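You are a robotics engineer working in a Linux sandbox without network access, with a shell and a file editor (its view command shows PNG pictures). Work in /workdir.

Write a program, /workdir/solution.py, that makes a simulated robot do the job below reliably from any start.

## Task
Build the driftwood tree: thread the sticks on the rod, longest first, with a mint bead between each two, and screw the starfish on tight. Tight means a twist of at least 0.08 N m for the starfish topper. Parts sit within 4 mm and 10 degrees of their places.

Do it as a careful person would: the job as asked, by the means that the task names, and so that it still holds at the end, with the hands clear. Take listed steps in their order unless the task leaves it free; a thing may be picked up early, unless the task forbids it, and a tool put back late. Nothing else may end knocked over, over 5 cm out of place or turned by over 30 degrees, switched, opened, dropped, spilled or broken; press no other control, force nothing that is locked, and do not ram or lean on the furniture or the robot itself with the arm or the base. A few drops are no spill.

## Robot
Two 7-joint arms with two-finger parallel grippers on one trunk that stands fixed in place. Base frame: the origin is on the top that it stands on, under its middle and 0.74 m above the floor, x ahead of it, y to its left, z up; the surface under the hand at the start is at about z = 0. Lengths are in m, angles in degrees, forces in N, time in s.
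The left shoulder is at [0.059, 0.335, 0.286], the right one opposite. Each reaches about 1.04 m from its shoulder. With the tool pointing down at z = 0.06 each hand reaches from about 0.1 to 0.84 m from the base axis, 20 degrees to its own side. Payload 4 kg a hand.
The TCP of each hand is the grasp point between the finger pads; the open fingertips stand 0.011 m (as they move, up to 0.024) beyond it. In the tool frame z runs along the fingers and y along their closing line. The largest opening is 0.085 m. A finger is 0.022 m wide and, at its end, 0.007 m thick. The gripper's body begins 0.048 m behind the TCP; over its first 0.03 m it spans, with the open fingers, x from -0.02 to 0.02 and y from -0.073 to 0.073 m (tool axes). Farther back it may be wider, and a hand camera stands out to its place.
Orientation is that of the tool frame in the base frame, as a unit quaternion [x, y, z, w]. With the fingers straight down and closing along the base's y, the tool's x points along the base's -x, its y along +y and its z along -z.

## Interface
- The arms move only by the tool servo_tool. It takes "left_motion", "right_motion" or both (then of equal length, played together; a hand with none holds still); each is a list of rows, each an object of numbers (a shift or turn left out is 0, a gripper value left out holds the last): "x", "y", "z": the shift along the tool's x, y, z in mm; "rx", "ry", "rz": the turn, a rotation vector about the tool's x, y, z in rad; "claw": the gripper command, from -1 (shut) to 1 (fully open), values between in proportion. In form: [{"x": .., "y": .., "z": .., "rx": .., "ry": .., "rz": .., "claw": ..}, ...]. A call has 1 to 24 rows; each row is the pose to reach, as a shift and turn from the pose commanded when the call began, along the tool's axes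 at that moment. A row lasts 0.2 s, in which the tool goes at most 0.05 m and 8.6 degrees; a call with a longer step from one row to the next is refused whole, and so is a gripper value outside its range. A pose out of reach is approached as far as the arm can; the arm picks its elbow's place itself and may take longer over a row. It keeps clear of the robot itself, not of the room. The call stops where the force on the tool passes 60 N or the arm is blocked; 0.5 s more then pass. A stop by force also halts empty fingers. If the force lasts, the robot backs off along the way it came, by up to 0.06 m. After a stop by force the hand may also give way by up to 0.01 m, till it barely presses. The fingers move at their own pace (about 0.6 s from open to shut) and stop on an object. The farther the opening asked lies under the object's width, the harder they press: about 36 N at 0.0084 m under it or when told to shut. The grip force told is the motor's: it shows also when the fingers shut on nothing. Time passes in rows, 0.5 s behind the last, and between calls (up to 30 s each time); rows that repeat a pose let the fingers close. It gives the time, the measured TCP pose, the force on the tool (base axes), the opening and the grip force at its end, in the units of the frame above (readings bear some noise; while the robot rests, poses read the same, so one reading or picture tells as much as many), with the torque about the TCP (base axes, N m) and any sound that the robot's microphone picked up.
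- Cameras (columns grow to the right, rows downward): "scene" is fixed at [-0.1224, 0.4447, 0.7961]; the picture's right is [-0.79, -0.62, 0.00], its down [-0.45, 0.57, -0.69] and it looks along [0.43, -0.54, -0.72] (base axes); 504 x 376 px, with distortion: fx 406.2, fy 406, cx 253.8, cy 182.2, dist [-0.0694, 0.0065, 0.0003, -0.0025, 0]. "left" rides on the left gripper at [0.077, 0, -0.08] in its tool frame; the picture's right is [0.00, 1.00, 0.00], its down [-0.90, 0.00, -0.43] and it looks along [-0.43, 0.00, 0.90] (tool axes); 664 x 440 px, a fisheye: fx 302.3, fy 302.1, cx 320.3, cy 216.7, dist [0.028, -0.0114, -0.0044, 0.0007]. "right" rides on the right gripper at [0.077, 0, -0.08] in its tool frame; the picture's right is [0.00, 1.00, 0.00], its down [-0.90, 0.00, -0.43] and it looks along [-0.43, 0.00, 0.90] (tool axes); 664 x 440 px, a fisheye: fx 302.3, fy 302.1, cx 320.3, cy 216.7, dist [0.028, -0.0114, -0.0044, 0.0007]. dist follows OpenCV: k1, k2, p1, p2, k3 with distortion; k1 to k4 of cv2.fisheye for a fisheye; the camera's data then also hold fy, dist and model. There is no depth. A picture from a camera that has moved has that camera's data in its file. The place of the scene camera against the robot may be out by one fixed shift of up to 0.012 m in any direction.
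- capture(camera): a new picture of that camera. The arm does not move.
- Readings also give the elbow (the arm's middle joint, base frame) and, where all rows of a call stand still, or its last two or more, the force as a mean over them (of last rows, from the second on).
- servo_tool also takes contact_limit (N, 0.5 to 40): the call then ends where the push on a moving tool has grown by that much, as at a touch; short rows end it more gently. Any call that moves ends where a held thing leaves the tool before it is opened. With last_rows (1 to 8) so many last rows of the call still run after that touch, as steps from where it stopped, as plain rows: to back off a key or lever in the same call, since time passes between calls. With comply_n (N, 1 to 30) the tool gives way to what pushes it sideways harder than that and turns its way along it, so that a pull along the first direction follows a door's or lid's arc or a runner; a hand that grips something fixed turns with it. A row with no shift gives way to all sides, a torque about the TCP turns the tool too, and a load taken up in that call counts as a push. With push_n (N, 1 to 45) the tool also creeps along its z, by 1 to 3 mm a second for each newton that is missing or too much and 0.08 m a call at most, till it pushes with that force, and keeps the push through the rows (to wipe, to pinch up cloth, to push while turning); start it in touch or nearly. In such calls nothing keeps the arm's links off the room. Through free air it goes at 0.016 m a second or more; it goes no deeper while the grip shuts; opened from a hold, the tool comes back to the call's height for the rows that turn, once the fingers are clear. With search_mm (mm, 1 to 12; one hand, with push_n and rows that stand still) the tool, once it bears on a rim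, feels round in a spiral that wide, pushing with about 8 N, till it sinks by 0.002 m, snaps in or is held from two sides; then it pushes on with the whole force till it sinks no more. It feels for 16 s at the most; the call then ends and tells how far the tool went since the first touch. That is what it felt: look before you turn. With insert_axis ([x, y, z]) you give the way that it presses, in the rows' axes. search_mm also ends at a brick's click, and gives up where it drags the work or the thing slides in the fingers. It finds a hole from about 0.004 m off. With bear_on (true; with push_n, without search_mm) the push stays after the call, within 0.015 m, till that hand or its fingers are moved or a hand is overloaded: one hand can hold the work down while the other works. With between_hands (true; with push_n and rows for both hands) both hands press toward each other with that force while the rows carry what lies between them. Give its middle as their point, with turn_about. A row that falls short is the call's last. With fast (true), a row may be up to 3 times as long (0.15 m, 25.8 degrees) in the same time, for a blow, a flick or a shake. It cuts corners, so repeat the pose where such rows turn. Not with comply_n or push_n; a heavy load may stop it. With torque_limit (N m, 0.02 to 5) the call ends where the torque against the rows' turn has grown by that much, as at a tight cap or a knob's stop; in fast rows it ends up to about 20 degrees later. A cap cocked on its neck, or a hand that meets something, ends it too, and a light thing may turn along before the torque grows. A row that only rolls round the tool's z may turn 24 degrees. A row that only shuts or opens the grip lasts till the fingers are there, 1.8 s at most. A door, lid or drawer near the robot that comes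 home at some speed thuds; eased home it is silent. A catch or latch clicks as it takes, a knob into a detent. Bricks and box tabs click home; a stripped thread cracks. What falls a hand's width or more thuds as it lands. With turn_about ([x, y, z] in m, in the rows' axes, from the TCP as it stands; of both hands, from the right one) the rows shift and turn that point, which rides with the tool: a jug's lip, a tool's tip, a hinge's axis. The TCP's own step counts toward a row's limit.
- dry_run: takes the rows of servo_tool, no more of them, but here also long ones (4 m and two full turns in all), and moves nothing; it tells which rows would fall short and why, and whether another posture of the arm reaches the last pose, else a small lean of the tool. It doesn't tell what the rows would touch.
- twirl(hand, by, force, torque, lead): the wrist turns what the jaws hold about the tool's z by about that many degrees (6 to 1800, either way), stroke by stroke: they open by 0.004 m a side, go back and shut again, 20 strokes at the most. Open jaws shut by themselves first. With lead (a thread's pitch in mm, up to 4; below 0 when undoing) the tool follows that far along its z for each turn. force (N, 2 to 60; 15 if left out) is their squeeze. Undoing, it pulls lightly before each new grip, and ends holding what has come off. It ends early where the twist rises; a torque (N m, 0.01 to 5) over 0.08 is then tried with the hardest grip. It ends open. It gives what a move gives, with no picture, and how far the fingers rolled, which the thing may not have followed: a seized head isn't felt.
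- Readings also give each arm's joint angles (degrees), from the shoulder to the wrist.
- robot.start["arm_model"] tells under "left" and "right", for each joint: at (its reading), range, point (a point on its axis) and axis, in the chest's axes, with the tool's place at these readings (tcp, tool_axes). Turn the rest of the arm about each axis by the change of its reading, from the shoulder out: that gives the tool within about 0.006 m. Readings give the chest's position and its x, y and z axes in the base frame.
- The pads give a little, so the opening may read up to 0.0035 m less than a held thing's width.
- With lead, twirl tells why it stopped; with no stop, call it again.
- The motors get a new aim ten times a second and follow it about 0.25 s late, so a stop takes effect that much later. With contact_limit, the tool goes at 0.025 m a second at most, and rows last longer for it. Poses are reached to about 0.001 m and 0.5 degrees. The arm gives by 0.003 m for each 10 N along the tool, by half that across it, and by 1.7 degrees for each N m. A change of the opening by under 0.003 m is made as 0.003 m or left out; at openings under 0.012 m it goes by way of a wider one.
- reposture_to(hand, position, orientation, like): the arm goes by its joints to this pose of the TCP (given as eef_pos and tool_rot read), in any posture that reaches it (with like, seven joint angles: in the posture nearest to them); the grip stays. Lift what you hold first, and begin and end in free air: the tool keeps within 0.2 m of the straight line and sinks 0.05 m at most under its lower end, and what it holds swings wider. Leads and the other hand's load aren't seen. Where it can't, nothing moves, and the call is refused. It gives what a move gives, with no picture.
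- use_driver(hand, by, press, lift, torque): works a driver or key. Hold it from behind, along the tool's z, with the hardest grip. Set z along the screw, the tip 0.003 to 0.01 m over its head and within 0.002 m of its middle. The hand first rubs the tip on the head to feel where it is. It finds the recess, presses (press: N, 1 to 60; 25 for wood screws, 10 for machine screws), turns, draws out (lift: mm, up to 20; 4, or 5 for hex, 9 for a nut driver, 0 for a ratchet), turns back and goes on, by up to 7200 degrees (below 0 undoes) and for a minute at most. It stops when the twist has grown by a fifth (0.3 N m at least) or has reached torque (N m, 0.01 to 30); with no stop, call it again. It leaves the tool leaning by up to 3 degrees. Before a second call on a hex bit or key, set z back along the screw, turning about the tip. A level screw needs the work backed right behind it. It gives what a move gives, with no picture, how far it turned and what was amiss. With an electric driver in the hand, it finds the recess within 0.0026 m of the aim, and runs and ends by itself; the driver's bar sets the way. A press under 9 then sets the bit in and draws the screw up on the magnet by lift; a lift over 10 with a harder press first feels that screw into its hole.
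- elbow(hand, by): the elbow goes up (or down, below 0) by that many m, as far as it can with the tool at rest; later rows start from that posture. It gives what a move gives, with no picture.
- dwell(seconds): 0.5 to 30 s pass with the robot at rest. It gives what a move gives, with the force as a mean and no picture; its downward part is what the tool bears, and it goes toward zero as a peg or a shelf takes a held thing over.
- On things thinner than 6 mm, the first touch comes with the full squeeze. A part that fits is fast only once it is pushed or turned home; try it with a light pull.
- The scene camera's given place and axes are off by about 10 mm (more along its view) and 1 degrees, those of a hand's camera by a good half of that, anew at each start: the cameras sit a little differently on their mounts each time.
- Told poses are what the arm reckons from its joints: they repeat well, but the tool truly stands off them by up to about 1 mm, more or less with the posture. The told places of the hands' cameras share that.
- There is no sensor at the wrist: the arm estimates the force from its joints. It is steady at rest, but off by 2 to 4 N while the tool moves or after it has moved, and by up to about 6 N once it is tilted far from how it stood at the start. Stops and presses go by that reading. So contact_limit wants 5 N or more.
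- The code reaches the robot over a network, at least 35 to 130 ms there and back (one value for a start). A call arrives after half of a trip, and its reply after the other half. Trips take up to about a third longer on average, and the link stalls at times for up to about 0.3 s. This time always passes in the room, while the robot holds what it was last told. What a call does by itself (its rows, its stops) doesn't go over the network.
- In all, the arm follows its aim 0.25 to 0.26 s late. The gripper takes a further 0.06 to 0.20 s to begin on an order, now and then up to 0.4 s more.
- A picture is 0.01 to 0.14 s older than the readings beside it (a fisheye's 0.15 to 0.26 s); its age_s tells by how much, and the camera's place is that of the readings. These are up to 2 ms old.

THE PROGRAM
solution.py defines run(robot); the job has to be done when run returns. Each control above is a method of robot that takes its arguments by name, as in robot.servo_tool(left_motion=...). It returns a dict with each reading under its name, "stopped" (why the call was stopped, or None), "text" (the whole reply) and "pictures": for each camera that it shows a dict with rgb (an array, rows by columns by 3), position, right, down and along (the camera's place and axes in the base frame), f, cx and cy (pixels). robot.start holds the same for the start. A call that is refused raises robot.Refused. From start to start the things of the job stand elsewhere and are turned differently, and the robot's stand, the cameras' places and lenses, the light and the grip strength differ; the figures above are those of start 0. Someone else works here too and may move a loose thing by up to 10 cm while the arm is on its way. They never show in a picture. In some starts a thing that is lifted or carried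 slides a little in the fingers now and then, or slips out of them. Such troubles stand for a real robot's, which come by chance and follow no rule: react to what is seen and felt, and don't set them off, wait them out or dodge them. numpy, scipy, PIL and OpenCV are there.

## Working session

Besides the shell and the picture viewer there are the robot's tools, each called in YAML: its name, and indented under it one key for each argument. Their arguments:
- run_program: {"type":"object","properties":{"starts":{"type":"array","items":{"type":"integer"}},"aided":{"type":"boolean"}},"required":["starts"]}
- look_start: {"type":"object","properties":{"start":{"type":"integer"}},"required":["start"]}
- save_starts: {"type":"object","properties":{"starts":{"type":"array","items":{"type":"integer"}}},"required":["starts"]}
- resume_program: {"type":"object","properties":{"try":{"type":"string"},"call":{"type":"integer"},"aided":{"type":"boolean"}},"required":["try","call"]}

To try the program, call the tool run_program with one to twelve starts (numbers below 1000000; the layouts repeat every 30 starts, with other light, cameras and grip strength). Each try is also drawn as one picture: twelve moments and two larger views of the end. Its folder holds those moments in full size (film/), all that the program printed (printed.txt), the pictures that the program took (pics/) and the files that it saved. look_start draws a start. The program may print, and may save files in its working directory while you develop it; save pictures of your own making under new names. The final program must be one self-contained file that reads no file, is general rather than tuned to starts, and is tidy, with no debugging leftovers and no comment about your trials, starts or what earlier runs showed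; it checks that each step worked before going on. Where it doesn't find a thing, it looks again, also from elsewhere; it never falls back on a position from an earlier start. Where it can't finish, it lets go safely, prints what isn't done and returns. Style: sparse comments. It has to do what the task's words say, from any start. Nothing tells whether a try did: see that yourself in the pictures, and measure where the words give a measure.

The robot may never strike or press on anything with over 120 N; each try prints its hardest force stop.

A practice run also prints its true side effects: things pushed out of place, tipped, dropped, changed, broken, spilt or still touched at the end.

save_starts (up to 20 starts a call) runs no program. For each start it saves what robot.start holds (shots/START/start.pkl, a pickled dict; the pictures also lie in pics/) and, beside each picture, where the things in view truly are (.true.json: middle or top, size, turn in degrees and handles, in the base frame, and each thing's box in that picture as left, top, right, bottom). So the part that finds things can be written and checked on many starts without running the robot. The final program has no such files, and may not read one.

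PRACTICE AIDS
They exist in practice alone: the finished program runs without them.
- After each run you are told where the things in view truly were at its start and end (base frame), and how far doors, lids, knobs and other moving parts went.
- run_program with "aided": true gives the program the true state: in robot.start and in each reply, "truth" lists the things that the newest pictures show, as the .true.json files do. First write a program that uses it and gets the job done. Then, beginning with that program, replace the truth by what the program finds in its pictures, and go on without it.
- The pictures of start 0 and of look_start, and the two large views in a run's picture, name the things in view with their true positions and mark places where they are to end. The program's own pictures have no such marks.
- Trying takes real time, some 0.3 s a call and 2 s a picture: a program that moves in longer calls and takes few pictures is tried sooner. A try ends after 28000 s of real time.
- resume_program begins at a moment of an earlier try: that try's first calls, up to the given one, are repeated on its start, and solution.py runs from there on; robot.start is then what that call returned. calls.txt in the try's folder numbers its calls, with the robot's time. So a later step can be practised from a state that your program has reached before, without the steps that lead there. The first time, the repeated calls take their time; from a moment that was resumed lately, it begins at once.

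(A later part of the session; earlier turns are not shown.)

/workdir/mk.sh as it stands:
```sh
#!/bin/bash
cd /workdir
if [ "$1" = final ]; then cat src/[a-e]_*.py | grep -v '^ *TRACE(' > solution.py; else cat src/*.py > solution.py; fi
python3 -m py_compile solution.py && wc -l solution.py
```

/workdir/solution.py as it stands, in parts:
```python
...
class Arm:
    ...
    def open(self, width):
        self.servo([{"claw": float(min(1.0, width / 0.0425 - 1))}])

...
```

```bash
cd /workdir; ./mk.sh final; rm -rf src_v6; cp -r src src_v6; awk 'length>120{print FILENAME": "FNR}' solution.py; python3 -m pyflakes solution.py 2>&1 | head; grep -n -i -E "TRACE|truth|pickle|open\(\"" solution.py; python3 - <<'E'
import ast,re
s=open('solution.py').read(); t=ast.parse(s)
names=[n.name for n in ast.walk(t) if isinstance(n,(ast.FunctionDef,ast.ClassDef))]
for n in t.body:
    if isinstance(n,ast.Assign): names+=[x.id for tg in n.targets for x in ast.walk(tg) if isinstance(x,ast.Name)]
print([n for n in names if len(re.findall(r'\b'+n+r'\b',s))<2])
E
sed -n 200,560p src/b_see.py
```

```text
1634 solution.py
python3.13: No module named pyflakes
[]
            strip = grid(centre + way[:, 0] * FOOT_SIZE / 2, 0.014, 0.03, 0.00025, way)
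            profile = view.sample(view.tones, strip).mean(0) @ [1, 0, -1]
            rise = np.convolve(np.gradient(profile), np.hanning(9), "same")
            weight = np.clip(rise - rise.max() / 2, 0, None)
            # Where the camera sees a side wall, that edge is not the top's.
            if (view.origin - centre) @ way[:, 0] < FOOT_SIZE / 2:
                edges.append(weight @ strip.mean(0) / weight.sum() - way[:, 0] * FOOT_SIZE / 2)
        centre = np.mean(edges, 0)
    return centre


def find_rod_tip(view, near):
    step = 0.0002
    points = grid([*near, ROD_TOP], 0.008, 0.008, step)
    score = -disc_contrast(view.sample(view.tones, points)[..., 0], 0.0028 / step)
    return summit(score[25:-25, 25:-25], points[25:-25, 25:-25])


def ramp(value, low, high):
    return np.clip((value - low) / (high - low), 0, 1)


def likeness(kind, tones):
    """How much tones look like a kind of part, or like the starfish's brass socket."""
    light, red, blue = np.moveaxis(tones, -1, 0)
    if kind == "stick":
        colour = ramp(blue, 0.02, 0.08) * ramp(blue, 0.26, 0.2) * ramp(red, -0.17, -0.11) * ramp(red, 0.08, 0.04)
    elif kind == "bead":
        colour = ramp(1.5 * red + blue, -0.08, -0.22) * ramp(blue, 0, 0.06)
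    elif kind == "starfish":
        colour = ramp(red, 0.13, 0.3)
    else:
        colour = ramp(red + blue, -0.08, -0.3) * ramp(blue, -0.1, -0.25)
    return colour * ramp(light, -1.6, -1.3)


def find_holes(view, centre, half_x, half_y, z=BOARD_TOP + STICK_HEIGHT):
    """Dark round spots on a level, each with whether mint lies round it."""
    step = 0.0005
    points = grid([*centre, z], half_x + 0.01, half_y + 0.01, step)
    tones = view.sample(view.tones, points)
    shown = view.sample(view.unhidden, points) > 0.99
    score = disc_contrast(tones[..., 0], HOLE / 2 / step)
    peaks = (score == cv2.dilate(score, np.ones((21, 21)))) & (score > 0.15)
    turns = np.linspace(0, 2 * np.pi, 16, endpoint=False)
    ring = np.round(0.0065 / step * np.array([np.sin(turns), np.cos(turns)])).astype(int)
    holes = []
    for row, col in np.argwhere(peaks[20:-20, 20:-20]) + 20:
        rim = tones[row + ring[0], col + ring[1]]
        dark = tones[row - 3:row + 4, col - 3:col + 4, 0].mean()
        light = np.median(rim[:, 0])
        if shown[row + ring[0], col + ring[1]].all() and rim[:, 0].min() - dark > max(0.3, 0.6 * (light - dark)):
            holes.append((summit(score, points, (row, col))[0], bool(np.median(rim[:, 1]) < -0.12)))
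    return holes


def hole_near(view, part, reach):
    """A point on the line of sight to a part's hole, even from low down, or None."""
    step = 0.0004
    sight = unit(view.origin - part.top)
    across = unit(np.cross(part.axes[:, 2], sight))
    squash = max(sight @ part.axes[:, 2], 0.3)
    points = grid(part.top, 0.014, reach / squash + 0.008, step, np.c_[across, np.cross(sight, across) * squash])
    light = view.sample(view.tones, points)[..., 0]
    soft = cv2.blur(light, (5, 5))
    rim = np.min([np.roll(soft, np.round(16 * heading(a)[:2]).astype(int), (0, 1)) for a in range(0, 360, 45)], 0)
    score = disc_contrast(light, HOLE / 2 / step) * (cv2.dilate(rim - soft, np.ones((7, 7))) > 0.15)
    point, contrast = summit(score[18:-18, 18:-18], points[18:-18, 18:-18])
    return point if contrast > 0.15 else None


def still_there(view, part, boxes):
    """False only where the view shows the part's place, unhidden by the boxes, without it."""
    sight = np.linspace(np.r_[view.origin, 0], np.r_[part.top, 0.005], 30)
    if box_gaps(sight[None], boxes)[0] < 0 or view.sample(view.unhidden, part.top[None, None]) < 1:
        return True
    if part.kind == "stick":
        hole = hole_near(view, part, 0.004)
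        return hole is not None and abs(hole - part.top)[2] < 0.002
    tones = view.sample(view.tones, grid(part.centre + 0.003 * part.axes[:, 2], 0.005, 0.005, 0.001))
    return likeness(part.kind, tones).mean() > 0.4


def adjust(arm, sightings, heights):
    """Fits the camera's mount and some points of known height to sightings (view, point's index, pixel)."""
    def misses(x):
        arm.mount = x[:6] / 1000
        points = x[6:].reshape(-1, 3) / 1000
        seen = [view.pixels(points[[k for v, k, _ in sightings if v is view]]) for view in views]
        return np.r_[(np.concatenate(seen) - wanted).ravel(), x[:6] / 25, (points[:, 2] - heights) * 500]

    views = list(dict.fromkeys(view for view, _, _ in sightings))
    wanted = np.array([v.pixels(point) for view in views for v, _, point in sightings if v is view])
    guess = [np.mean([point for _, i, point in sightings if i == k], 0) for k in range(len(heights))]
    fit = least_squares(misses, 1000 * np.r_[arm.mount, np.ravel(guess)], loss="soft_l1", f_scale=0.4)
    error = float(np.median(abs(misses(fit.x)[:wanted.size])))
    return fit.x[6:].reshape(-1, 3) / 1000, error


def calibrate(arm, views):
    """Measures the camera's mount. Returns the rod's place, or None if the views don't agree on it."""
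    def feet():
        found = [(view, 0, find_foot(view)) for view in views]
        return [s for s in found if s[2] is not None and abs(s[2] - s[0].origin)[:2].max() < FOOT_SIZE / 2]

    arm.mount = np.zeros(6)
    if len(feet()) < 3:
        return None
    points, error = adjust(arm, feet(), [FOOT_TOP])
    for reach in (0.018, 0.006):
        sightings, points = feet(), [np.r_[points[0, :2], FOOT_TOP]]
        for view in views:
            for hole, mint in find_holes(view, points[0][:2], BOARD_SIZE[0] / 2 - 0.01, BOARD_SIZE[1] / 2):
                hole = view.on_level(hole, BOARD_TOP + (BEAD_HEIGHT if mint else STICK_HEIGHT))
                if unit(view.origin - hole)[2] < 0.74:
                    continue
                apart = np.linalg.norm(np.array(points) - hole, axis=1)
                if apart.min() > reach:
                    points.append(hole)
                sightings.append((view, int(apart.argmin()) if apart.min() <= reach else len(apart), hole))
        points, error = adjust(arm, sightings, np.array(points)[:, 2])
    tips = [find_rod_tip(view, points[0, :2]) for view, index, _ in sightings if index == 0]
    tips = [tip[:2] for tip, sureness in tips if sureness > 0.05]
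    return np.mean(tips + [points[0, :2]], 0) if tips and error < 1 else None


def fit_stick(view, centre, length=None):
    """The stick that lies round a hole, or None."""
    step = 0.002
    wood = np.where(view.unhidden > 0, likeness("stick", view.tones), np.float32("nan"))

    def strip_at(yaw, half):
        return view.sample(wood, grid(centre, half, 0.024, step, turned(yaw)), np.nan)

    def alone(strip):
        """Leaves out the neighbours: they have no twin across the hole."""
        return np.fmin(strip, strip[::-1, ::-1])

    def ridge(strip, choose):
        return choose(*(strip[9:16].mean(0) - side.mean(0) for side in (strip[:3], strip[-3:])))

    def strength(yaw, half):
        rise = ridge(alone(strip_at(yaw, half)), np.fmin)
        return np.nansum(rise) / len(rise)

    yaw = max(range(0, 180, 4), key=lambda a: strength(a, 0.05))
    height = strength(yaw, 0.026)
    if height < 0.3:
        return None
    along, across = np.arange(-55, 56) * step, np.arange(-10, 11) * step
    for _ in range(3):
        strip = strip_at(yaw, along[-1])
        rise = ridge(strip, np.fmax) - height / 2
        ends = []
        for run in (rise[55:], rise[55::-1]):
            end = np.nancumsum(run).argmax()
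            if end < 52 and np.isfinite(run[end:end + 3]).all():
                ends.append((end + 0.5) * step)
        whole = len(ends) == 2 and np.ptp(ends) < 0.014
        measured = length or (sum(ends) if whole else 2 * min(ends, default=0.06))
        strip = alone(strip)
        weight = np.clip((strip[2:-2] - strip[9:16].mean(0)) / height + 0.75, 0, 0.5)
        used = (abs(along) < measured / 2 - 0.005) & (abs(along) > 0.008) & (weight.sum(0) > 1)
        if used.sum() > 8:
            line = np.polyfit(along[used], across @ weight[:, used] / weight[:, used].sum(0), 1)
            yaw += np.degrees(np.arctan(line[0]))
    size = min(STICK_LENGTHS, key=lambda size: abs(size - measured))
    return Part("stick", centre, turned(yaw), (size, STICK_WIDTH, STICK_HEIGHT), sure=whole)


def flat_parts(view, middle, centre, half_x, half_y, length=None):
    """The sticks and beads in an area that lie with their holes up."""
    parts = []
    for hole, mint in find_holes(view, centre, half_x, half_y):
        ground = ground_under(hole, middle)
        if mint:
            centre = view.on_level(hole, ground + BEAD_HEIGHT) - UP * BEAD_HEIGHT / 2
            parts.append(Part("bead", centre, np.eye(3), BEAD_SIZE))
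        else:
            parts.append(fit_stick(view, view.on_level(hole, ground + STICK_HEIGHT) - UP * STICK_HEIGHT / 2, length))
    return [part for part in parts if part]


def parts_with_holes(views, middle):
    """Every whole sighting of a flat part; first those that the most and the steepest views agree on."""
    sightings = [(unit(view.origin - part.centre)[2] ** 6, part) for view in views
                 for part in flat_parts(view, middle, middle - [0.02, 0], 0.19, 0.44) if part.sure]

    def support(weight, part):
        return weight + sum(more for more, other in sightings
                            if other.size == part.size and np.linalg.norm(other.centre - part.centre) < 0.008)

    return [part for _, part in sorted(sightings, key=lambda sighting: -support(*sighting))]


def shows(view, part):
    points = grid(part.top, part.size[0] / 2 - 0.008, part.size[1] / 2 - 0.005, 0.002, part.axes)
    return likeness(part.kind, view.sample(view.tones, points)).mean() > 0.75


def ground_under(point, middle):
    off = abs(point[:2] - middle)
    if off.max() < FOOT_SIZE / 2:
        return FOOT_TOP
    return BOARD_TOP if (off < np.array(BOARD_SIZE) / 2).all() else 0.0


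def find_leaflet(views, middle):
    """The box of the leaflet, from its white lower edge on the table behind the board, or None."""
    points = grid([middle[0] + 0.175, middle[1], 0], 0.04, 0.36, 0.001)[::5]
    edge = []
    for view in views:
        white = view.sample(view.tones, points)[..., 2] > 0.1
        shown = view.sample(view.unhidden, points).min(1) > 0.99
        first = np.cumsum(0.5 - white, axis=1).argmax(1)
        edge += [points[row, first[row]] for row in np.flatnonzero(shown & (first < white.shape[1] - 10))]
    if len(edge) < 40:
        return None
    x, y = np.array(edge)[:, :2].T
    lines = itertools.product(np.arange(-0.1, 0.1, 0.004), np.arange(x.min(), x.max(), 0.001))
    on = max((abs(x - x0 - slope * (y - middle[1])) < 0.002 for slope, x0 in lines), key=np.sum)
    line = np.polyfit(y[on], x[on], 1)
    low, high = np.percentile(y[on], (0.5, 99.5))
    axes = turned(-np.degrees(np.arctan(line[0])), LEAFLET_LEAN)
    foot = np.array([np.polyval(line, (low + high) / 2), (low + high) / 2, 0])
    return foot + axes @ [0.02, 0, 0.15], axes, (0.04, high - low + 0.03, 0.3)


def filling(part):
    """Balls that fill a part round its middle, and which of them are brass."""
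    if part.kind == "stick":
        end = 500 * part.size[0] - 6
        balls = [(x, y, 0, 6.5) for x in np.linspace(-end, end, int(end / 3)) for y in (-5, 5)]
    elif part.kind == "bead":
        balls = [(*(out * heading(a)[:2]), z, radius) for a in range(0, 360, 30)
                 for out, z, radius in ((3, 0, 8), (6.2, 4.5, 3.5), (6.2, -4.5, 3.5))]
    else:
        balls = [(*(1000 * STAR_HUB + s * arm), min(7.0, 1.5 + 0.26 * (27 - s)))
                 for arm in STAR_ARMS for s in (3, 7, 11, 14, 17, 19.5, 22, 24, 25.5, 27)]
    socket = [(*(4.3 * heading(a)[:2]), z, 3) for a in range(0, 360, 45) for z in (-29, -25.5, -22, -18.5, -15)]
    filled = np.array(balls + socket * (part.kind == "starfish")) / 1000
    return filled, np.arange(len(filled)) >= len(balls)


def sight_of(part, view, clear):
    """Rays round a part; for each, whether it is clear, and how much the picture is like the part and like brass."""
    half = max(part.size) / 2 + 0.014
    points = grid(part.centre, half, half, half / 46, np.linalg.svd([part.centre - view.origin])[2][::-1].T)
    tones = view.sample(view.tones, points)
    shown = view.sample(clear, points) > 0.99
    brass = likeness("socket", tones) * shown * (part.kind == "starfish")
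    return view.origin, unit(points - view.origin), shown, np.maximum(likeness(part.kind, tones) * shown, brass), brass


def fit_outline(part, sights, placing, guesses):
    """The part placed so that its outline fits the sights best, and the share of it that doesn't fit.

    placing maps a list of numbers to a centre and axes.
    """
    balls, socket = filling(part)

    def gaps(x, origin, rays):
        centre, axes = placing(x)
        to = centre + balls[:, :3] @ axes.T - origin
        return np.sqrt(abs((to ** 2).sum(1) - (rays @ to.T) ** 2)) - balls[:, 3]

    def misses(x, samples, soft):
        out = []
        for origin, rays, alike, brass in samples:
            gap = gaps(x, origin, rays)
            out += [0.5 - 0.5 * np.tanh(gap.min(1) / soft) - alike,
                    brass * (0.5 + 0.5 * np.tanh(gap[:, socket].min(1, initial=1) / soft))]
        return np.concatenate(out)

    rough = [(origin, rays[::3, ::3][shown[::3, ::3]], *(cv2.blur(m, (5, 5))[::3, ::3][shown[::3, ::3]] for m in masks))
             for origin, rays, shown, *masks in sights]
    soft = 0.001 + max(part.size) / 40
    fits = [least_squares(misses, guess, args=(rough, soft), method="lm", ftol=1e-3) for guess in guesses]
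    x = min(fits, key=lambda fit: fit.cost).x
    fine = []
    for origin, rays, shown, alike, brass in sights:
        used = shown & (gaps(x, origin, rays).min(-1) < np.where(alike > 0.5, 0.012, 0.004))
        fine.append((origin, rays[used], alike[used], brass[used]))
    area = sum(alike.sum() for _, _, alike, _ in fine)
    if area < 20:
        return part, np.inf
    best = least_squares(misses, x, args=(fine, soft / 3), method="lm", ftol=1e-4)
    centre, axes = placing(best.x)
    return replace(part, centre=centre, axes=axes), 2 * best.cost / area


def spot(part, looks, middle, leaflet):
    """Roughly where the looks (view, mask) agree on a part's colour and size, or None."""
    step = 0.004
    images = [np.dstack([likeness(part.kind, view.tones) * clear, clear]) for view, clear in looks]
    cells = grid([0, 0, 0], part.size[0] / 2 + 0.024, part.size[0] / 2 + 0.024, step)
    kernels = {}
    for yaw in range(0, 180, 10):
        over = (abs(cells @ turned(yaw)) - np.array(part.size) / 2)[..., :2].max(-1)
        inside, rim = over < 0, (over > 0.006) & (over < 0.02)
        kernels[yaw] = inside / inside.sum() - rim / rim.sum()
    options = []
    for z in np.arange(0.008, 0.12 if part.kind == "stick" else 0.08, 0.008):
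        points = grid([*middle, z], 0.3, 0.6, step)
        alike, shown = np.moveaxis(sum(view.sample(image, points) for (view, _), image in zip(looks, images)), -1, 0)
        depth, aside, _ = np.moveaxis((points - leaflet[0]) @ leaflet[1], -1, 0)
        free = (depth < -leaflet[2][0] / 2 - 0.004) | (abs(aside) > leaflet[2][1] / 2)
        solid = ramp(alike / np.maximum(shown, 2), 0.5, 0.85) * free
        options += [(*summit(cv2.filter2D(solid, -1, kernel), points), yaw) for yaw, kernel in kernels.items()]
    centre, score, yaw = max(options, key=lambda option: option[1])
    return replace(part, centre=centre, axes=turned(yaw), sure=False) if score > 0.12 else None


def outline(part, looks, middle):
    """A roughly known part as it stands or lies, and the share of it that doesn't fit."""
    sights = [sight for sight in (sight_of(part, *look) for look in looks) if sight[3].sum() > 100]
    if len(sights) < 2:
        return part, np.inf
    near = 1000 * part.centre
    turns = {"stick": [(part.yaw, pitch, 0) for pitch in (-20, 0, 20)],
             "bead": [(yaw, 0, 80) for yaw in range(0, 180, 45)],
             "starfish": [(yaw, 0, 70) for yaw in range(0, 360, 45)]}[part.kind]
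    found, misfit = fit_outline(replace(part, sure=False), sights, lambda x: (x[:3] / 1000, turned(*x[3:])),
                                [[*near, *turn] for turn in turns])
    if part.kind == "stick":
        found.axes = turned(found.yaw, -np.degrees(np.arcsin(found.axes[2, 0])))
    if part.kind == "bead":
        across = unit(np.cross(found.axes[:, 2], UP))
        found.axes = np.c_[across, np.cross(found.axes[:, 2], across), found.axes[:, 2]]
    if part.kind == "starfish":
        grounds = {ground_under(part.centre + 0.017 * heading(a), middle) for a in range(45, 360, 90)}
        standing, miss = min((fit_outline(replace(part, sure=True), sights,
                                          lambda x, z=ground + part.size[2] / 2: (np.r_[x[:2] / 1000, z], turned(x[2])),
                                          [[*near[:2], yaw] for yaw in range(0, 180, 45)]) for ground in grounds),
                             key=lambda fit: fit[1])
        if miss < 1.3 * misfit or found.axes[2, 2] > 0.97:
            found, misfit = standing, miss
    TRACE("fit", None, found, misfit)
    return found, misfit


def fan_seen(sticks, looks):
    """The yaws of the sticks on the rod, from the outline of them all; in doubt, those that they are given with."""
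    def cover(stick, turn):
        box = stick.centre, turned(stick.yaw + turn), np.subtract(stick.size, 0.003)
        return np.concatenate([meet(origin, rays[shown], box) for origin, rays, shown, _, _ in sights])

    tree = replace(sticks[0], centre=np.mean([stick.centre for stick in sticks], 0))
    sights = [sight_of(tree, *look) for look in looks]
    wood = np.concatenate([alike[shown] for _, _, shown, alike, _ in sights]) - 0.5
    turns = np.array(sorted(range(-90, 90, 2), key=abs))
    covers = np.array([[cover(stick, turn) for turn in turns] for stick in sticks])
    best = np.zeros(len(sticks), int)
    for i in [*range(len(sticks))] * 3:
        others = np.delete(covers[range(len(sticks)), best], i, 0).any(0)
        best[i] = (covers[i] @ (wood * ~others) - np.minimum(abs(turns), 20)).argmax()
    return [stick.yaw + turn for stick, turn in zip(sticks, turns[best])]
```

run_program:
  starts: [139,141,142,143,144,145,146,147,148,149,168,170]

```text
start 139: the program ran to its end; ended at 756 s after 357 calls; force stops 0; side effects: none; picture: runs/036_start139/film.png
truly, at the start (base frame, m): driftwood stick middle [0.243, 0.145, 0.019], turned -88.0 degrees; mint barrel bead middle [0.293, -0.255, 0.02], turned 54.0 degrees; driftwood stick middle [0.187, -0.285, 0.019], turned -92.0 degrees; mint barrel bead middle [0.308, -0.31, 0.02], turned -90.0 degrees; driftwood stick middle [0.359, 0.135, 0.019], turned -93.0 degrees; mint barrel bead middle [0.308, -0.365, 0.02], turned -90.0 degrees; driftwood stick middle [0.183, 0.13, 0.019], turned -87.0 degrees; mint barrel bead middle [0.363, -0.28, 0.02], turned -90.0 degrees; driftwood stick middle [0.248, -0.305, 0.019], turned -86.0 degrees; mint barrel bead middle [0.352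, -0.33, 0.02], turned 85.0 degrees; driftwood stick middle [0.301, 0.08, 0.019], turned -93.0 degrees; starfish topper middle [0.365, -0.227, 0.044], turned -161.0 degrees; driftwood tree leaflet middle [0.52, -0.059, 0.133], turned -91.0 degrees; slate tree foot middle [0.268, -0.07, 0.115], turned -90.0 degrees; driftwood project board middle [0.268, -0.07, 0.011], turned -90.0 degrees
truly, at the end (base frame, m): driftwood stick middle [0.268, -0.071, 0.059], turned -84.0 degrees; mint barrel bead middle [0.267, -0.07, 0.189], turned 52.0 degrees; driftwood stick middle [0.267, -0.069, 0.087], turned -116.0 degrees; driftwood stick middle [0.267, -0.071, 0.116], turned 109.0 degrees; driftwood stick middle [0.268, -0.07, 0.145], turned -102.0 degrees; mint barrel bead middle [0.268, -0.069, 0.16], turned -91.0 degrees; driftwood stick middle [0.268, -0.07, 0.174], turned -63.0 degrees; mint barrel bead middle [0.268, -0.071, 0.131], turned 84.0 degrees; driftwood stick middle [0.268, -0.07, 0.203], turned -98.0 degrees; starfish topper middle [0.268, -0.07, 0.242], turned -96.0 degrees
The tree is built and the starfish is tight.

start 141: the program ran to its end; ended at 896 s after 438 calls; force stops 0; side effects: none; picture: runs/036_start141/film.png
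truly, at the start (base frame, m): driftwood stick middle [0.243, 0.245, 0.019], turned -88.0 degrees; mint barrel bead middle [0.308, -0.155, 0.02], turned -90.0 degrees; driftwood stick middle [0.173, -0.203, 0.019], turned 91.0 degrees; mint barrel bead middle [0.308, -0.21, 0.02], turned -90.0 degrees; driftwood stick middle [0.359, 0.235, 0.019], turned -93.0 degrees; mint barrel bead middle [0.308, -0.265, 0.02], turned -90.0 degrees; driftwood stick middle [0.183, 0.23, 0.019], turned -87.0 degrees; mint barrel bead middle [0.363, -0.18, 0.02], turned -90.0 degrees; driftwood stick middle [0.248, -0.205, 0.019], turned -86.0 degrees; mint barrel bead middle [0.363, -0.24, 0.02], turned -90.0 degrees; driftwood stick middle [0.301, 0.18, 0.019], turned -93.0 degrees; starfish topper middle [0.29, -0.085, 0.044], turned 105.0 degrees; driftwood tree leaflet middle [0.517, 0.057, 0.133], turned -89.0 degrees; slate tree foot middle [0.268, 0.03, 0.115], turned -90.0 degrees; driftwood project board middle [0.268, 0.03, 0.011], turned -90.0 degrees
truly, at the end (base frame, m): driftwood stick middle [0.268, 0.03, 0.059], turned -84.0 degrees; driftwood stick middle [0.27, 0.029, 0.087], turned 66.0 degrees; driftwood stick middle [0.267, 0.03, 0.116], turned 109.0 degrees; driftwood stick middle [0.269, 0.03, 0.145], turned -101.0 degrees; driftwood stick middle [0.268, 0.03, 0.174], turned -65.0 degrees; driftwood stick middle [0.268, 0.029, 0.203], turned -97.0 degrees; starfish topper middle [0.268, 0.03, 0.242], turned -86.0 degrees
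The tree is built and the starfish is tight.

start 142: the program ran to its end; ended at 1255 s after 640 calls; force stops 0; side effects: none; picture: runs/036_start142/film.png
truly, at the start (base frame, m): driftwood stick middle [0.293, 0.295, 0.019], turned -88.0 degrees; mint barrel bead middle [0.342, -0.094, 0.02], turned 120.0 degrees; driftwood stick middle [0.237, -0.135, 0.019], turned -92.0 degrees; mint barrel bead middle [0.351, -0.175, 0.02], turned -122.0 degrees; driftwood stick middle [0.409, 0.285, 0.019], turned -93.0 degrees; mint barrel bead middle [0.34, -0.226, 0.02], turned 169.0 degrees; driftwood stick middle [0.24, 0.262, 0.019], turned -81.0 degrees; mint barrel bead middle [0.413, -0.13, 0.02], turned -90.0 degrees; driftwood stick middle [0.298, -0.155, 0.019], turned -86.0 degrees; mint barrel bead middle [0.413, -0.19, 0.02], turned -90.0 degrees; driftwood stick middle [0.351, 0.23, 0.019], turned -93.0 degrees; starfish topper middle [0.412, -0.009, 0.044], turned -106.0 degrees; driftwood tree leaflet middle [0.561, 0.112, 0.133], turned -90.0 degrees; slate tree foot middle [0.318, 0.08, 0.115], turned -90.0 degrees; driftwood project board middle [0.318, 0.08, 0.011], turned -90.0 degrees
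truly, at the end (base frame, m): driftwood stick middle [0.318, 0.081, 0.059], turned -82.0 degrees; mint barrel bead middle [0.319, 0.08, 0.131], turned 120.0 degrees; driftwood stick middle [0.317, 0.081, 0.087], turned -114.0 degrees; mint barrel bead middle [0.318, 0.08, 0.189], turned -124.0 degrees; driftwood stick middle [0.318, 0.079, 0.116], turned 110.0 degrees; mint barrel bead middle [0.318, 0.08, 0.16], turned 177.0 degrees; driftwood stick middle [0.319, 0.08, 0.145], turned -100.0 degrees; mint barrel bead middle [0.318, 0.081, 0.073], turned -89.0 degrees; driftwood stick middle [0.318, 0.079, 0.174], turned -64.0 degrees; driftwood stick middle [0.319, 0.08, 0.203], turned -98.0 degrees; starfish topper middle [0.318, 0.08, 0.242], turned 94.0 degrees
Starting this step again, because the stick is not between the fingers.
The tree is built and the starfish is tight.

start 143: the program ran to its end; ended at 996 s after 468 calls; force stops 0; side effects: none; picture: runs/036_start143/film.png
truly, at the start (base frame, m): driftwood stick middle [0.243, 0.295, 0.019], turned -88.0 degrees; mint barrel bead middle [0.308, -0.105, 0.02], turned -90.0 degrees; driftwood stick middle [0.187, -0.135, 0.019], turned -92.0 degrees; mint barrel bead middle [0.308, -0.16, 0.02], turned -90.0 degrees; driftwood stick middle [0.359, 0.285, 0.019], turned -93.0 degrees; mint barrel bead middle [0.308, -0.215, 0.02], turned -90.0 degrees; driftwood stick middle [0.183, 0.28, 0.019], turned -87.0 degrees; mint barrel bead middle [0.363, -0.13, 0.02], turned -90.0 degrees; driftwood stick middle [0.248, -0.155, 0.019], turned -86.0 degrees; mint barrel bead middle [0.363, -0.19, 0.02], turned -90.0 degrees; driftwood stick middle [0.301, 0.23, 0.019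], turned -93.0 degrees; starfish topper middle [0.391, 0.038, 0.044], turned -116.0 degrees; driftwood tree leaflet middle [0.531, 0.11, 0.133], turned -91.0 degrees; slate tree foot middle [0.268, 0.08, 0.115], turned -90.0 degrees; driftwood project board middle [0.268, 0.08, 0.011], turned -90.0 degrees
truly, at the end (base frame, m): driftwood stick middle [0.267, 0.08, 0.059], turned -84.0 degrees; mint barrel bead middle [0.267, 0.079, 0.073], turned -93.0 degrees; driftwood stick middle [0.267, 0.081, 0.087], turned -115.0 degrees; mint barrel bead middle [0.268, 0.08, 0.131], turned -93.0 degrees; driftwood stick middle [0.267, 0.079, 0.116], turned 109.0 degrees; mint barrel bead middle [0.268, 0.08, 0.189], turned -82.0 degrees; driftwood stick middle [0.267, 0.08, 0.145], turned -101.0 degrees; mint barrel bead middle [0.267, 0.08, 0.102], turned -98.0 degrees; driftwood stick middle [0.268, 0.08, 0.174], turned -71.0 degrees; mint barrel bead middle [0.267, 0.08, 0.16], turned -93.0 degrees; driftwood stick middle [0.268, 0.08, 0.203], turned -97.0 degrees; starfish topper middle [0.268, 0.079, 0.242], turned -87.0 degrees
Starting this step again, because the bead is not between the fingers.
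The tree is built and the starfish is tight.

start 144: the program ran to its end; ended at 798 s after 379 calls; force stops 0; side effects: none; picture: runs/036_start144/film.png
truly, at the start (base frame, m): driftwood stick middle [0.293, 0.195, 0.019], turned -88.0 degrees; mint barrel bead middle [0.358, -0.205, 0.02], turned -90.0 degrees; driftwood stick middle [0.237, -0.235, 0.019], turned -92.0 degrees; mint barrel bead middle [0.358, -0.26, 0.02], turned -90.0 degrees; driftwood stick middle [0.409, 0.185, 0.019], turned -93.0 degrees; mint barrel bead middle [0.358, -0.315, 0.02], turned -90.0 degrees; driftwood stick middle [0.233, 0.18, 0.019], turned -87.0 degrees; mint barrel bead middle [0.429, -0.235, 0.02], turned 113.0 degrees; driftwood stick middle [0.298, -0.255, 0.019], turned -86.0 degrees; mint barrel bead middle [0.413, -0.29, 0.02], turned -90.0 degrees; driftwood stick middle [0.351, 0.13, 0.019], turned -93.0 degrees; starfish topper middle [0.413, -0.083, 0.044], turned -142.0 degrees; driftwood tree leaflet middle [0.585, -0.037, 0.133], turned -90.0 degrees; slate tree foot middle [0.318, -0.02, 0.115], turned -90.0 degrees; driftwood project board middle [0.318, -0.02, 0.011], turned -90.0 degrees
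truly, at the end (base frame, m): driftwood stick middle [0.318, -0.021, 0.059], turned -84.0 degrees; mint barrel bead middle [0.318, -0.02, 0.073], turned -90.0 degrees; driftwood stick middle [0.318, -0.02, 0.087], turned -114.0 degrees; driftwood stick middle [0.319, -0.02, 0.116], turned -70.0 degrees; driftwood stick middle [0.319, -0.02, 0.145], turned -100.0 degrees; driftwood stick middle [0.319, -0.02, 0.174], turned -63.0 degrees; driftwood stick middle [0.318, -0.021, 0.203], turned -97.0 degrees; starfish topper middle [0.318, -0.02, 0.242], turned -85.0 degrees
The tree is built and the starfish is tight.

start 145: the program ran to its end; ended at 1009 s after 491 calls; force stops 0; side effects: none; picture: runs/036_start145/film.png
truly, at the start (base frame, m): driftwood stick middle [0.243, 0.245, 0.019], turned -88.0 degrees; mint barrel bead middle [0.308, -0.155, 0.02], turned -90.0 degrees; driftwood stick middle [0.187, -0.185, 0.019], turned -92.0 degrees; mint barrel bead middle [0.308, -0.21, 0.02], turned -90.0 degrees; driftwood stick middle [0.373, 0.215, 0.019], turned -72.0 degrees; mint barrel bead middle [0.308, -0.265, 0.02], turned -90.0 degrees; driftwood stick middle [0.164, 0.237, 0.019], turned -121.0 degrees; mint barrel bead middle [0.363, -0.18, 0.02], turned -90.0 degrees; driftwood stick middle [0.248, -0.205, 0.019], turned -86.0 degrees; mint barrel bead middle [0.363, -0.24, 0.02], turned -90.0 degrees; driftwood stick middle [0.301, 0.18, 0.019], turned -93.0 degrees; starfish topper middle [0.369, -0.044, 0.044], turned 89.0 degrees; driftwood tree leaflet middle [0.529, 0.002, 0.133], turned -90.0 degrees; slate tree foot middle [0.268, 0.03, 0.115], turned -90.0 degrees; driftwood project board middle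 [0.268, 0.03, 0.011], turned -90.0 degrees
truly, at the end (base frame, m): driftwood stick middle [0.269, 0.03, 0.059], turned -84.0 degrees; mint barrel bead middle [0.268, 0.03, 0.073], turned -93.0 degrees; driftwood stick middle [0.267, 0.03, 0.087], turned -115.0 degrees; mint barrel bead middle [0.269, 0.03, 0.102], turned -95.0 degrees; driftwood stick middle [0.269, 0.031, 0.116], turned -72.0 degrees; mint barrel bead middle [0.269, 0.029, 0.189], turned -91.0 degrees; driftwood stick middle [0.269, 0.029, 0.145], turned 79.0 degrees; driftwood stick middle [0.268, 0.029, 0.174], turned -64.0 degrees; mint barrel bead middle [0.268, 0.03, 0.16], turned -89.0 degrees; driftwood stick middle [0.269, 0.029, 0.203], turned -98.0 degrees; starfish topper middle [0.268, 0.03, 0.242], turned 94.0 degrees
The tree is built and the starfish is tight.

start 146: the program ran to its end; ended at 843 s after 396 calls; force stops 0; side effects: none; picture: runs/036_start146/film.png
truly, at the start (base frame, m): driftwood stick middle [0.293, 0.245, 0.019], turned -88.0 degrees; mint barrel bead middle [0.358, -0.155, 0.02], turned -90.0 degrees; driftwood stick middle [0.237, -0.185, 0.019], turned -92.0 degrees; mint barrel bead middle [0.358, -0.21, 0.02], turned -90.0 degrees; driftwood stick middle [0.422, 0.212, 0.019], turned 91.0 degrees; mint barrel bead middle [0.358, -0.265, 0.02], turned -90.0 degrees; driftwood stick middle [0.233, 0.23, 0.019], turned -87.0 degrees; mint barrel bead middle [0.413, -0.18, 0.02], turned -90.0 degrees; driftwood stick middle [0.298, -0.205, 0.019], turned -86.0 degrees; mint barrel bead middle [0.412, -0.226, 0.02], turned -97.0 degrees; driftwood stick middle [0.351, 0.18, 0.019], turned -93.0 degrees; starfish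 topper middle [0.424, -0.011, 0.044], turned 29.0 degrees; driftwood tree leaflet middle [0.581, 0.088, 0.133], turned -89.0 degrees; slate tree foot middle [0.318, 0.03, 0.115], turned -90.0 degrees; driftwood project board middle [0.318, 0.03, 0.011], turned -90.0 degrees
truly, at the end (base frame, m): driftwood stick middle [0.318, 0.031, 0.059], turned -83.0 degrees; mint barrel bead middle [0.319, 0.029, 0.073], turned -93.0 degrees; driftwood stick middle [0.317, 0.031, 0.087], turned -115.0 degrees; driftwood stick middle [0.317, 0.029, 0.116], turned 109.0 degrees; mint barrel bead middle [0.318, 0.03, 0.102], turned -90.0 degrees; driftwood stick middle [0.319, 0.031, 0.145], turned -101.0 degrees; mint barrel bead middle [0.319, 0.03, 0.131], turned -90.0 degrees; driftwood stick middle [0.319, 0.03, 0.174], turned -65.0 degrees; mint barrel bead middle [0.319, 0.03, 0.189], turned -99.0 degrees; driftwood stick middle [0.318, 0.03, 0.203], turned -98.0 degrees; starfish topper middle [0.318, 0.03, 0.242], turned 94.0 degrees
The tree is built and the starfish is tight.

start 147: the program ran to its end; ended at 1033 s after 486 calls; force stops 0; side effects: none; picture: runs/036_start147/film.png
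truly, at the start (base frame, m): driftwood stick middle [0.343, 0.345, 0.019], turned -88.0 degrees; mint barrel bead middle [0.399, -0.053, 0.02], turned -69.0 degrees; driftwood stick middle [0.287, -0.085, 0.019], turned -92.0 degrees; mint barrel bead middle [0.408, -0.11, 0.02], turned -90.0 degrees; driftwood stick middle [0.459, 0.335, 0.019], turned -93.0 degrees; mint barrel bead middle [0.408, -0.165, 0.02], turned -90.0 degrees; driftwood stick middle [0.283, 0.33, 0.019], turned -87.0 degrees; mint barrel bead middle [0.463, -0.08, 0.02], turned -90.0 degrees; driftwood stick middle [0.348, -0.105, 0.019], turned -86.0 degrees; mint barrel bead middle [0.463, -0.14, 0.02], turned -90.0 degrees; driftwood stick middle [0.401, 0.28, 0.019], turned -93.0 degrees; starfish topper middle [0.377, 0.013, 0.044], turned 79.0 degrees; slate tree foot middle [0.368, 0.13, 0.115], turned -90.0 degrees; driftwood project board middle [0.368, 0.13, 0.011], turned -90.0 degrees; driftwood tree leaflet middle [0.625, 0.15, 0.133], turned -88.0 degrees
truly, at the end (base frame, m): driftwood stick middle [0.367, 0.129, 0.059], turned -83.0 degrees; mint barrel bead middle [0.368, 0.129, 0.131], turned -69.0 degrees; driftwood stick middle [0.366, 0.131, 0.087], turned -115.0 degrees; mint barrel bead middle [0.367, 0.13, 0.102], turned -90.0 degrees; driftwood stick middle [0.368, 0.13, 0.116], turned -70.0 degrees; mint barrel bead middle [0.367, 0.13, 0.189], turned -96.0 degrees; driftwood stick middle [0.368, 0.129, 0.145], turned -101.0 degrees; driftwood stick middle [0.367, 0.129, 0.174], turned -62.0 degrees; mint barrel bead middle [0.367, 0.13, 0.16], turned -88.0 degrees; driftwood stick middle [0.367, 0.129, 0.203], turned -97.0 degrees; starfish topper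 middle [0.367, 0.129, 0.242], turned 92.0 degrees
The tree is built and the starfish is tight.

start 148: the program ran to its end; ended at 957 s after 482 calls; force stops 0; side effects: none; picture: runs/036_start148/film.png
truly, at the start (base frame, m): driftwood stick middle [0.243, 0.245, 0.019], turned -88.0 degrees; mint barrel bead middle [0.326, -0.137, 0.02], turned 75.0 degrees; driftwood stick middle [0.187, -0.185, 0.019], turned -92.0 degrees; mint barrel bead middle [0.308, -0.21, 0.02], turned -90.0 degrees; driftwood stick middle [0.359, 0.235, 0.019], turned -93.0 degrees; mint barrel bead middle [0.308, -0.265, 0.02], turned -90.0 degrees; driftwood stick middle [0.183, 0.23, 0.019], turned -87.0 degrees; mint barrel bead middle [0.363, -0.18, 0.02], turned -90.0 degrees; driftwood stick middle [0.248, -0.205, 0.019], turned -86.0 degrees; mint barrel bead middle [0.363, -0.24, 0.02], turned -90.0 degrees; driftwood stick middle [0.301, 0.18, 0.019], turned -93.0 degrees; starfish topper middle [0.283, -0.08, 0.044], turned 176.0 degrees; driftwood tree leaflet middle [0.518, 0.002, 0.133], turned -88.0 degrees; slate tree foot middle [0.268, 0.03, 0.115], turned -90.0 degrees; driftwood project board middle [0.268, 0.03, 0.011], turned -90.0 degrees
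truly, at the end (base frame, m): driftwood stick middle [0.267, 0.029, 0.059], turned -84.0 degrees; driftwood stick middle [0.269, 0.03, 0.087], turned 64.0 degrees; driftwood stick middle [0.266, 0.03, 0.116], turned 109.0 degrees; driftwood stick middle [0.268, 0.03, 0.145], turned -101.0 degrees; driftwood stick middle [0.268, 0.029, 0.174], turned -65.0 degrees; driftwood stick middle [0.268, 0.029, 0.203], turned -98.0 degrees; starfish topper middle [0.268, 0.03, 0.242], turned -87.0 degrees
Starting this step again, because the fingers met something beside the stick.
The tree is built and the starfish is tight.

start 149: the program ran to its end; ended at 902 s after 436 calls; force stops 0; side effects: none; picture: runs/036_start149/film.png
truly, at the start (base frame, m): driftwood stick middle [0.243, 0.295, 0.019], turned -88.0 degrees; mint barrel bead middle [0.291, -0.092, 0.02], turned 167.0 degrees; driftwood stick middle [0.187, -0.135, 0.019], turned -92.0 degrees; mint barrel bead middle [0.308, -0.16, 0.02], turned -90.0 degrees; driftwood stick middle [0.359, 0.285, 0.019], turned -93.0 degrees; mint barrel bead middle [0.308, -0.215, 0.02], turned -90.0 degrees; driftwood stick middle [0.183, 0.28, 0.019], turned -87.0 degrees; mint barrel bead middle [0.363, -0.13, 0.02], turned -90.0 degrees; driftwood stick middle [0.248, -0.155, 0.019], turned -86.0 degrees; mint barrel bead middle [0.363, -0.19, 0.02], turned -90.0 degrees; driftwood stick middle [0.301, 0.23, 0.019], turned -93.0 degrees; starfish topper middle [0.392, -0.049, 0.044], turned -104.0 degrees; driftwood tree leaflet middle [0.528, 0.08, 0.133], turned -90.0 degrees; slate tree foot middle [0.268, 0.08, 0.115], turned -90.0 degrees; driftwood project board middle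 [0.268, 0.08, 0.011], turned -90.0 degrees
truly, at the end (base frame, m): driftwood stick middle [0.268, 0.08, 0.059], turned -84.0 degrees; mint barrel bead middle [0.268, 0.081, 0.131], turned 165.0 degrees; driftwood stick middle [0.268, 0.08, 0.087], turned -115.0 degrees; mint barrel bead middle [0.269, 0.081, 0.102], turned -93.0 degrees; driftwood stick middle [0.268, 0.08, 0.116], turned 110.0 degrees; driftwood stick middle [0.269, 0.081, 0.145], turned -100.0 degrees; mint barrel bead middle [0.268, 0.081, 0.073], turned -90.0 degrees; driftwood stick middle [0.268, 0.08, 0.174], turned -65.0 degrees; mint barrel bead middle [0.268, 0.08, 0.16], turned -79.0 degrees; driftwood stick middle [0.268, 0.081, 0.203], turned -98.0 degrees; starfish topper middle [0.268, 0.081, 0.242], turned 91.0 degrees
The tree is built and the starfish is tight.

start 168: the program ran to its end; ended at 1203 s after 617 calls; force stops 0; side effects: none; picture: runs/036_start168/film.png
truly, at the start (base frame, m): driftwood stick middle [0.243, 0.245, 0.019], turned -88.0 degrees; mint barrel bead middle [0.308, -0.155, 0.02], turned -90.0 degrees; driftwood stick middle [0.187, -0.185, 0.019], turned -92.0 degrees; mint barrel bead middle [0.308, -0.21, 0.02], turned -90.0 degrees; driftwood stick middle [0.349, 0.227, 0.019], turned -90.0 degrees; mint barrel bead middle [0.308, -0.265, 0.02], turned -90.0 degrees; driftwood stick middle [0.183, 0.23, 0.019], turned -87.0 degrees; mint barrel bead middle [0.363, -0.18, 0.02], turned -90.0 degrees; driftwood stick middle [0.257, -0.196, 0.019], turned -106.0 degrees; mint barrel bead middle [0.363, -0.24, 0.02], turned -90.0 degrees; driftwood stick middle [0.301, 0.18, 0.019], turned -93.0 degrees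; starfish topper middle [0.427, 0.076, 0.027], turned -100.0 degrees; driftwood tree leaflet middle [0.528, 0.03, 0.133], turned -90.0 degrees; slate tree foot middle [0.268, 0.03, 0.115], turned -90.0 degrees; driftwood project board middle [0.268, 0.03, 0.011], turned -90.0 degrees
truly, at the end (base frame, m): driftwood stick middle [0.268, 0.03, 0.059], turned -84.0 degrees; driftwood stick middle [0.267, 0.031, 0.087], turned -115.0 degrees; mint barrel bead middle [0.268, 0.031, 0.073], turned -94.0 degrees; driftwood stick middle [0.268, 0.03, 0.116], turned 109.0 degrees; mint barrel bead middle [0.268, 0.03, 0.16], turned -102.0 degrees; driftwood stick middle [0.269, 0.03, 0.145], turned -101.0 degrees; mint barrel bead middle [0.269, 0.03, 0.102], turned -78.0 degrees; driftwood stick middle [0.269, 0.03, 0.174], turned -64.0 degrees; driftwood stick middle [0.268, 0.03, 0.203], turned -98.0 degrees; starfish topper middle [0.268, 0.03, 0.242], turned 94.0 degrees
The tree is built and the starfish is tight.

start 170: the program ran to its end; ended at 2150 s after 1181 calls; force stops 0; side effects: none; picture: runs/036_start170/film.png
truly, at the start (base frame, m): driftwood stick middle [0.293, 0.245, 0.019], turned -88.0 degrees; mint barrel bead middle [0.358, -0.155, 0.02], turned -90.0 degrees; driftwood stick middle [0.237, -0.185, 0.019], turned -92.0 degrees; mint barrel bead middle [0.358, -0.21, 0.02], turned -90.0 degrees; driftwood stick middle [0.409, 0.235, 0.019], turned -93.0 degrees; mint barrel bead middle [0.358, -0.265, 0.02], turned -90.0 degrees; driftwood stick middle [0.216, 0.22, 0.019], turned 61.0 degrees; mint barrel bead middle [0.413, -0.18, 0.02], turned -90.0 degrees; driftwood stick middle [0.298, -0.205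, 0.019], turned -86.0 degrees; mint barrel bead middle [0.413, -0.24, 0.02], turned -90.0 degrees; driftwood stick middle [0.348, 0.165, 0.019], turned 110.0 degrees; starfish topper middle [0.48, -0.122, 0.025], turned 79.0 degrees; driftwood tree leaflet middle [0.583, 0.026, 0.133], turned -90.0 degrees; slate tree foot middle [0.318, 0.03, 0.115], turned -90.0 degrees; driftwood project board middle [0.318, 0.03, 0.011], turned -90.0 degrees
truly, at the end (base frame, m): driftwood stick middle [0.318, 0.029, 0.059], turned -84.0 degrees; mint barrel bead middle [0.318, 0.03, 0.102], turned -90.0 degrees; driftwood stick middle [0.318, 0.031, 0.087], turned -115.0 degrees; mint barrel bead middle [0.319, 0.03, 0.131], turned -31.0 degrees; driftwood stick middle [0.318, 0.03, 0.116], turned 109.0 degrees; driftwood stick middle [0.318, 0.029, 0.145], turned 81.0 degrees; mint barrel bead middle [0.318, 0.029, 0.073], turned -97.0 degrees; driftwood stick middle [0.318, 0.029, 0.174], turned -65.0 degrees; driftwood stick middle [0.319, 0.029, 0.203], turned 83.0 degrees; starfish topper middle [0.318, 0.03, 0.242], turned -85.0 degrees
Starting this step again, because the fingers missed the starfish.
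Starting this step again, because the fingers met something beside the starfish.
Starting this step again, because the fingers met something beside the starfish.
Starting this step again, because the fingers met something beside the starfish.
Starting this step again, because the fingers missed the starfish.
Starting this step again, because the fingers missed the starfish.
Starting this step again, because the fingers missed the starfish.
Starting this step again, because the bead slipped out of the fingers.
The tree is built and the starfish is tight.
```

```bash
cd /workdir; cp solution.py final_v3.py; ls runs/036_start170 runs/036_start170/film; ls runs/036_start170/pics | wc -l; ls runs/036_start170/pics | head -60 | tr '\n' ' '; cat dev/data.py; cat dev/crop.py
```

```text
runs/036_start170:
calls.txt
film
film.png
pics
printed.txt
solution.py

runs/036_start170/film:
00_0s.png
01_49s.png
02_113s.png
03_221s.png
04_344s.png
05_537s.png
06_735s.png
07_968s.png
08_1193s.png
09_1466s.png
10_1807s.png
11_2150s.png
332
000_left.json 000_left.png 000_right.json 000_right.png 000_scene.json 000_scene.png 006_left.json 006_left.png 009_right.json 009_right.png 015_right.json 015_right.png 019_right.json 019_right.png 022_right.json 022_right.png 026_right.json 026_right.png 040_left.json 040_left.png 042_left.json 042_left.png 047_left.json 047_left.png 051_left.json 051_left.png 068_right.json 068_right.png 075_right.json 075_right.png 078_right.json 078_right.png 088_right.json 088_right.png 1001_right.json 1001_right.png 100_right.json 100_right.png 1013_left.json 1013_left.png 1016_left.json 1016_left.png 1022_left.json 1022_left.png 1029_right.json 1029_right.png 1032_right.json 1032_right.png 1037_right.json 1037_right.png 1048_right.json 1048_right.png 1052_right.json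 1052_right.png 1071_left.json 1071_left.png 1075_left.json 1075_left.png 1096_right.json 1096_right.png import pickle,glob,numpy as np,cv2,os
def load(d):
    L=pickle.load(open(d+'/log.pkl','rb'))
    files=[f for f in sorted(glob.glob(d+'/pics/*.png'),key=lambda f:int(os.path.basename(f).split('_')[0])) if not os.path.basename(f).startswith('000_')]
    caps=[]; last=None
    for l in L:
        if l['call']=='capture':
            c=l['args']['camera']; r=dict(last); r.update({k:v for k,v in l.items() if v is not None}); r['cam']=c
            caps.append(r)
        else: last=l
    assert len(files)==len(caps),(len(files),len(caps))
    for r,f in zip(caps,files): r['file']=f
    return caps
def pic(r):
    p=dict(r['pictures'][r['cam']]); p['rgb']=cv2.imread(r['file'])[...,::-1].copy(); return p
def mont(ims,cols,out='/workdir/view/a.png'):
    h=max(i.shape[0] for i in ims); w=max(i.shape[1] for i in ims); rows=-(-len(ims)//cols)
    m=np.zeros((h*rows,w*cols,3),np.uint8)
    for k,i in enumerate(ims):
        i=np.clip(i,0,255).astype(np.uint8)
        if i.ndim==2: i=np.dstack([i]*3)
        m[h*(k//cols):h*(k//cols)+i.shape[0],w*(k%cols):w*(k%cols)+i.shape[1]]=i
    cv2.imwrite(out,m[...,::-1])
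import json
def layout(d):
    s=int(d.rstrip('/').split('start')[-1])%30; T={}
    for f in glob.glob(f'/workdir/shots/{s}/pics/*.true.json'):
        for t in json.load(open(f))['things']: T[tuple(t['centre'])]=t
    return list(T.values())
def named(T,k): return [t for t in T if k in t['name']]
class FakeArm:
    def __init__(s,name): s.name=name; s.mount=np.zeros(6); s.width=0.085; s.board_tone=np.zeros(3); s.rod=None
def src(*names): return ''.join(open(f).read() for n in names for f in sorted(glob.glob(f'/workdir/src/{n}*.py')))
np.set_printoptions(suppress=True,linewidth=220,precision=2)
import sys; sys.path.insert(0,'/workdir/dev')
from data import *
# usage: crop.py cols half scale cx cy run:n ...
cols,half,scale,cx,cy=int(sys.argv[1]),int(sys.argv[2]),float(sys.argv[3]),int(sys.argv[4]),int(sys.argv[5])
ims=[]; cache={}
for a in sys.argv[6:]:
    d,ns=a.split(':'); d=glob.glob('/workdir/runs/'+d.replace('_','_start'))[0]
    C=cache.setdefault(d,None) or load(d); cache[d]=C
    for n in ns.split(','):
        r=[c for c in C if c['n']==int(n)][0]; im=pic(r)['rgb']
        if half: im=im[max(0,cy-half):cy+half,max(0,cx-half):cx+half]
        im=cv2.resize(im,None,fx=scale,fy=scale,interpolation=cv2.INTER_CUBIC if scale>1 else cv2.INTER_AREA)
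        cv2.putText(im,a.split(':')[0]+'#'+n,(4,14),0,0.5,(255,0,0),1); ims.append(im)
mont(ims,cols)
```

View /workdir/runs/036_start170/film.png

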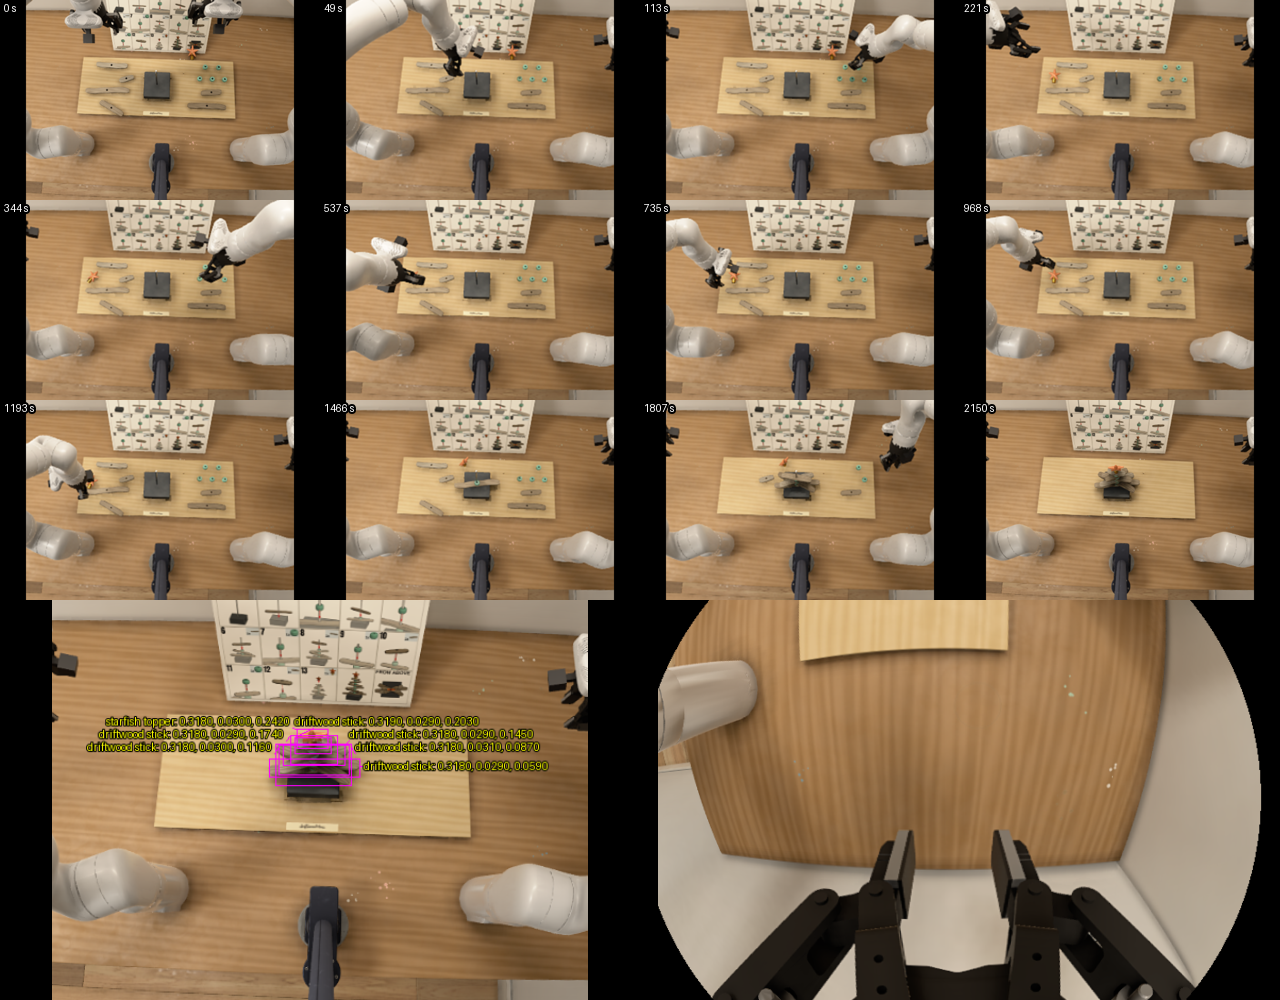

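```bash
cd /workdir; ./mk.sh
```

```text
1745 solution.py
```

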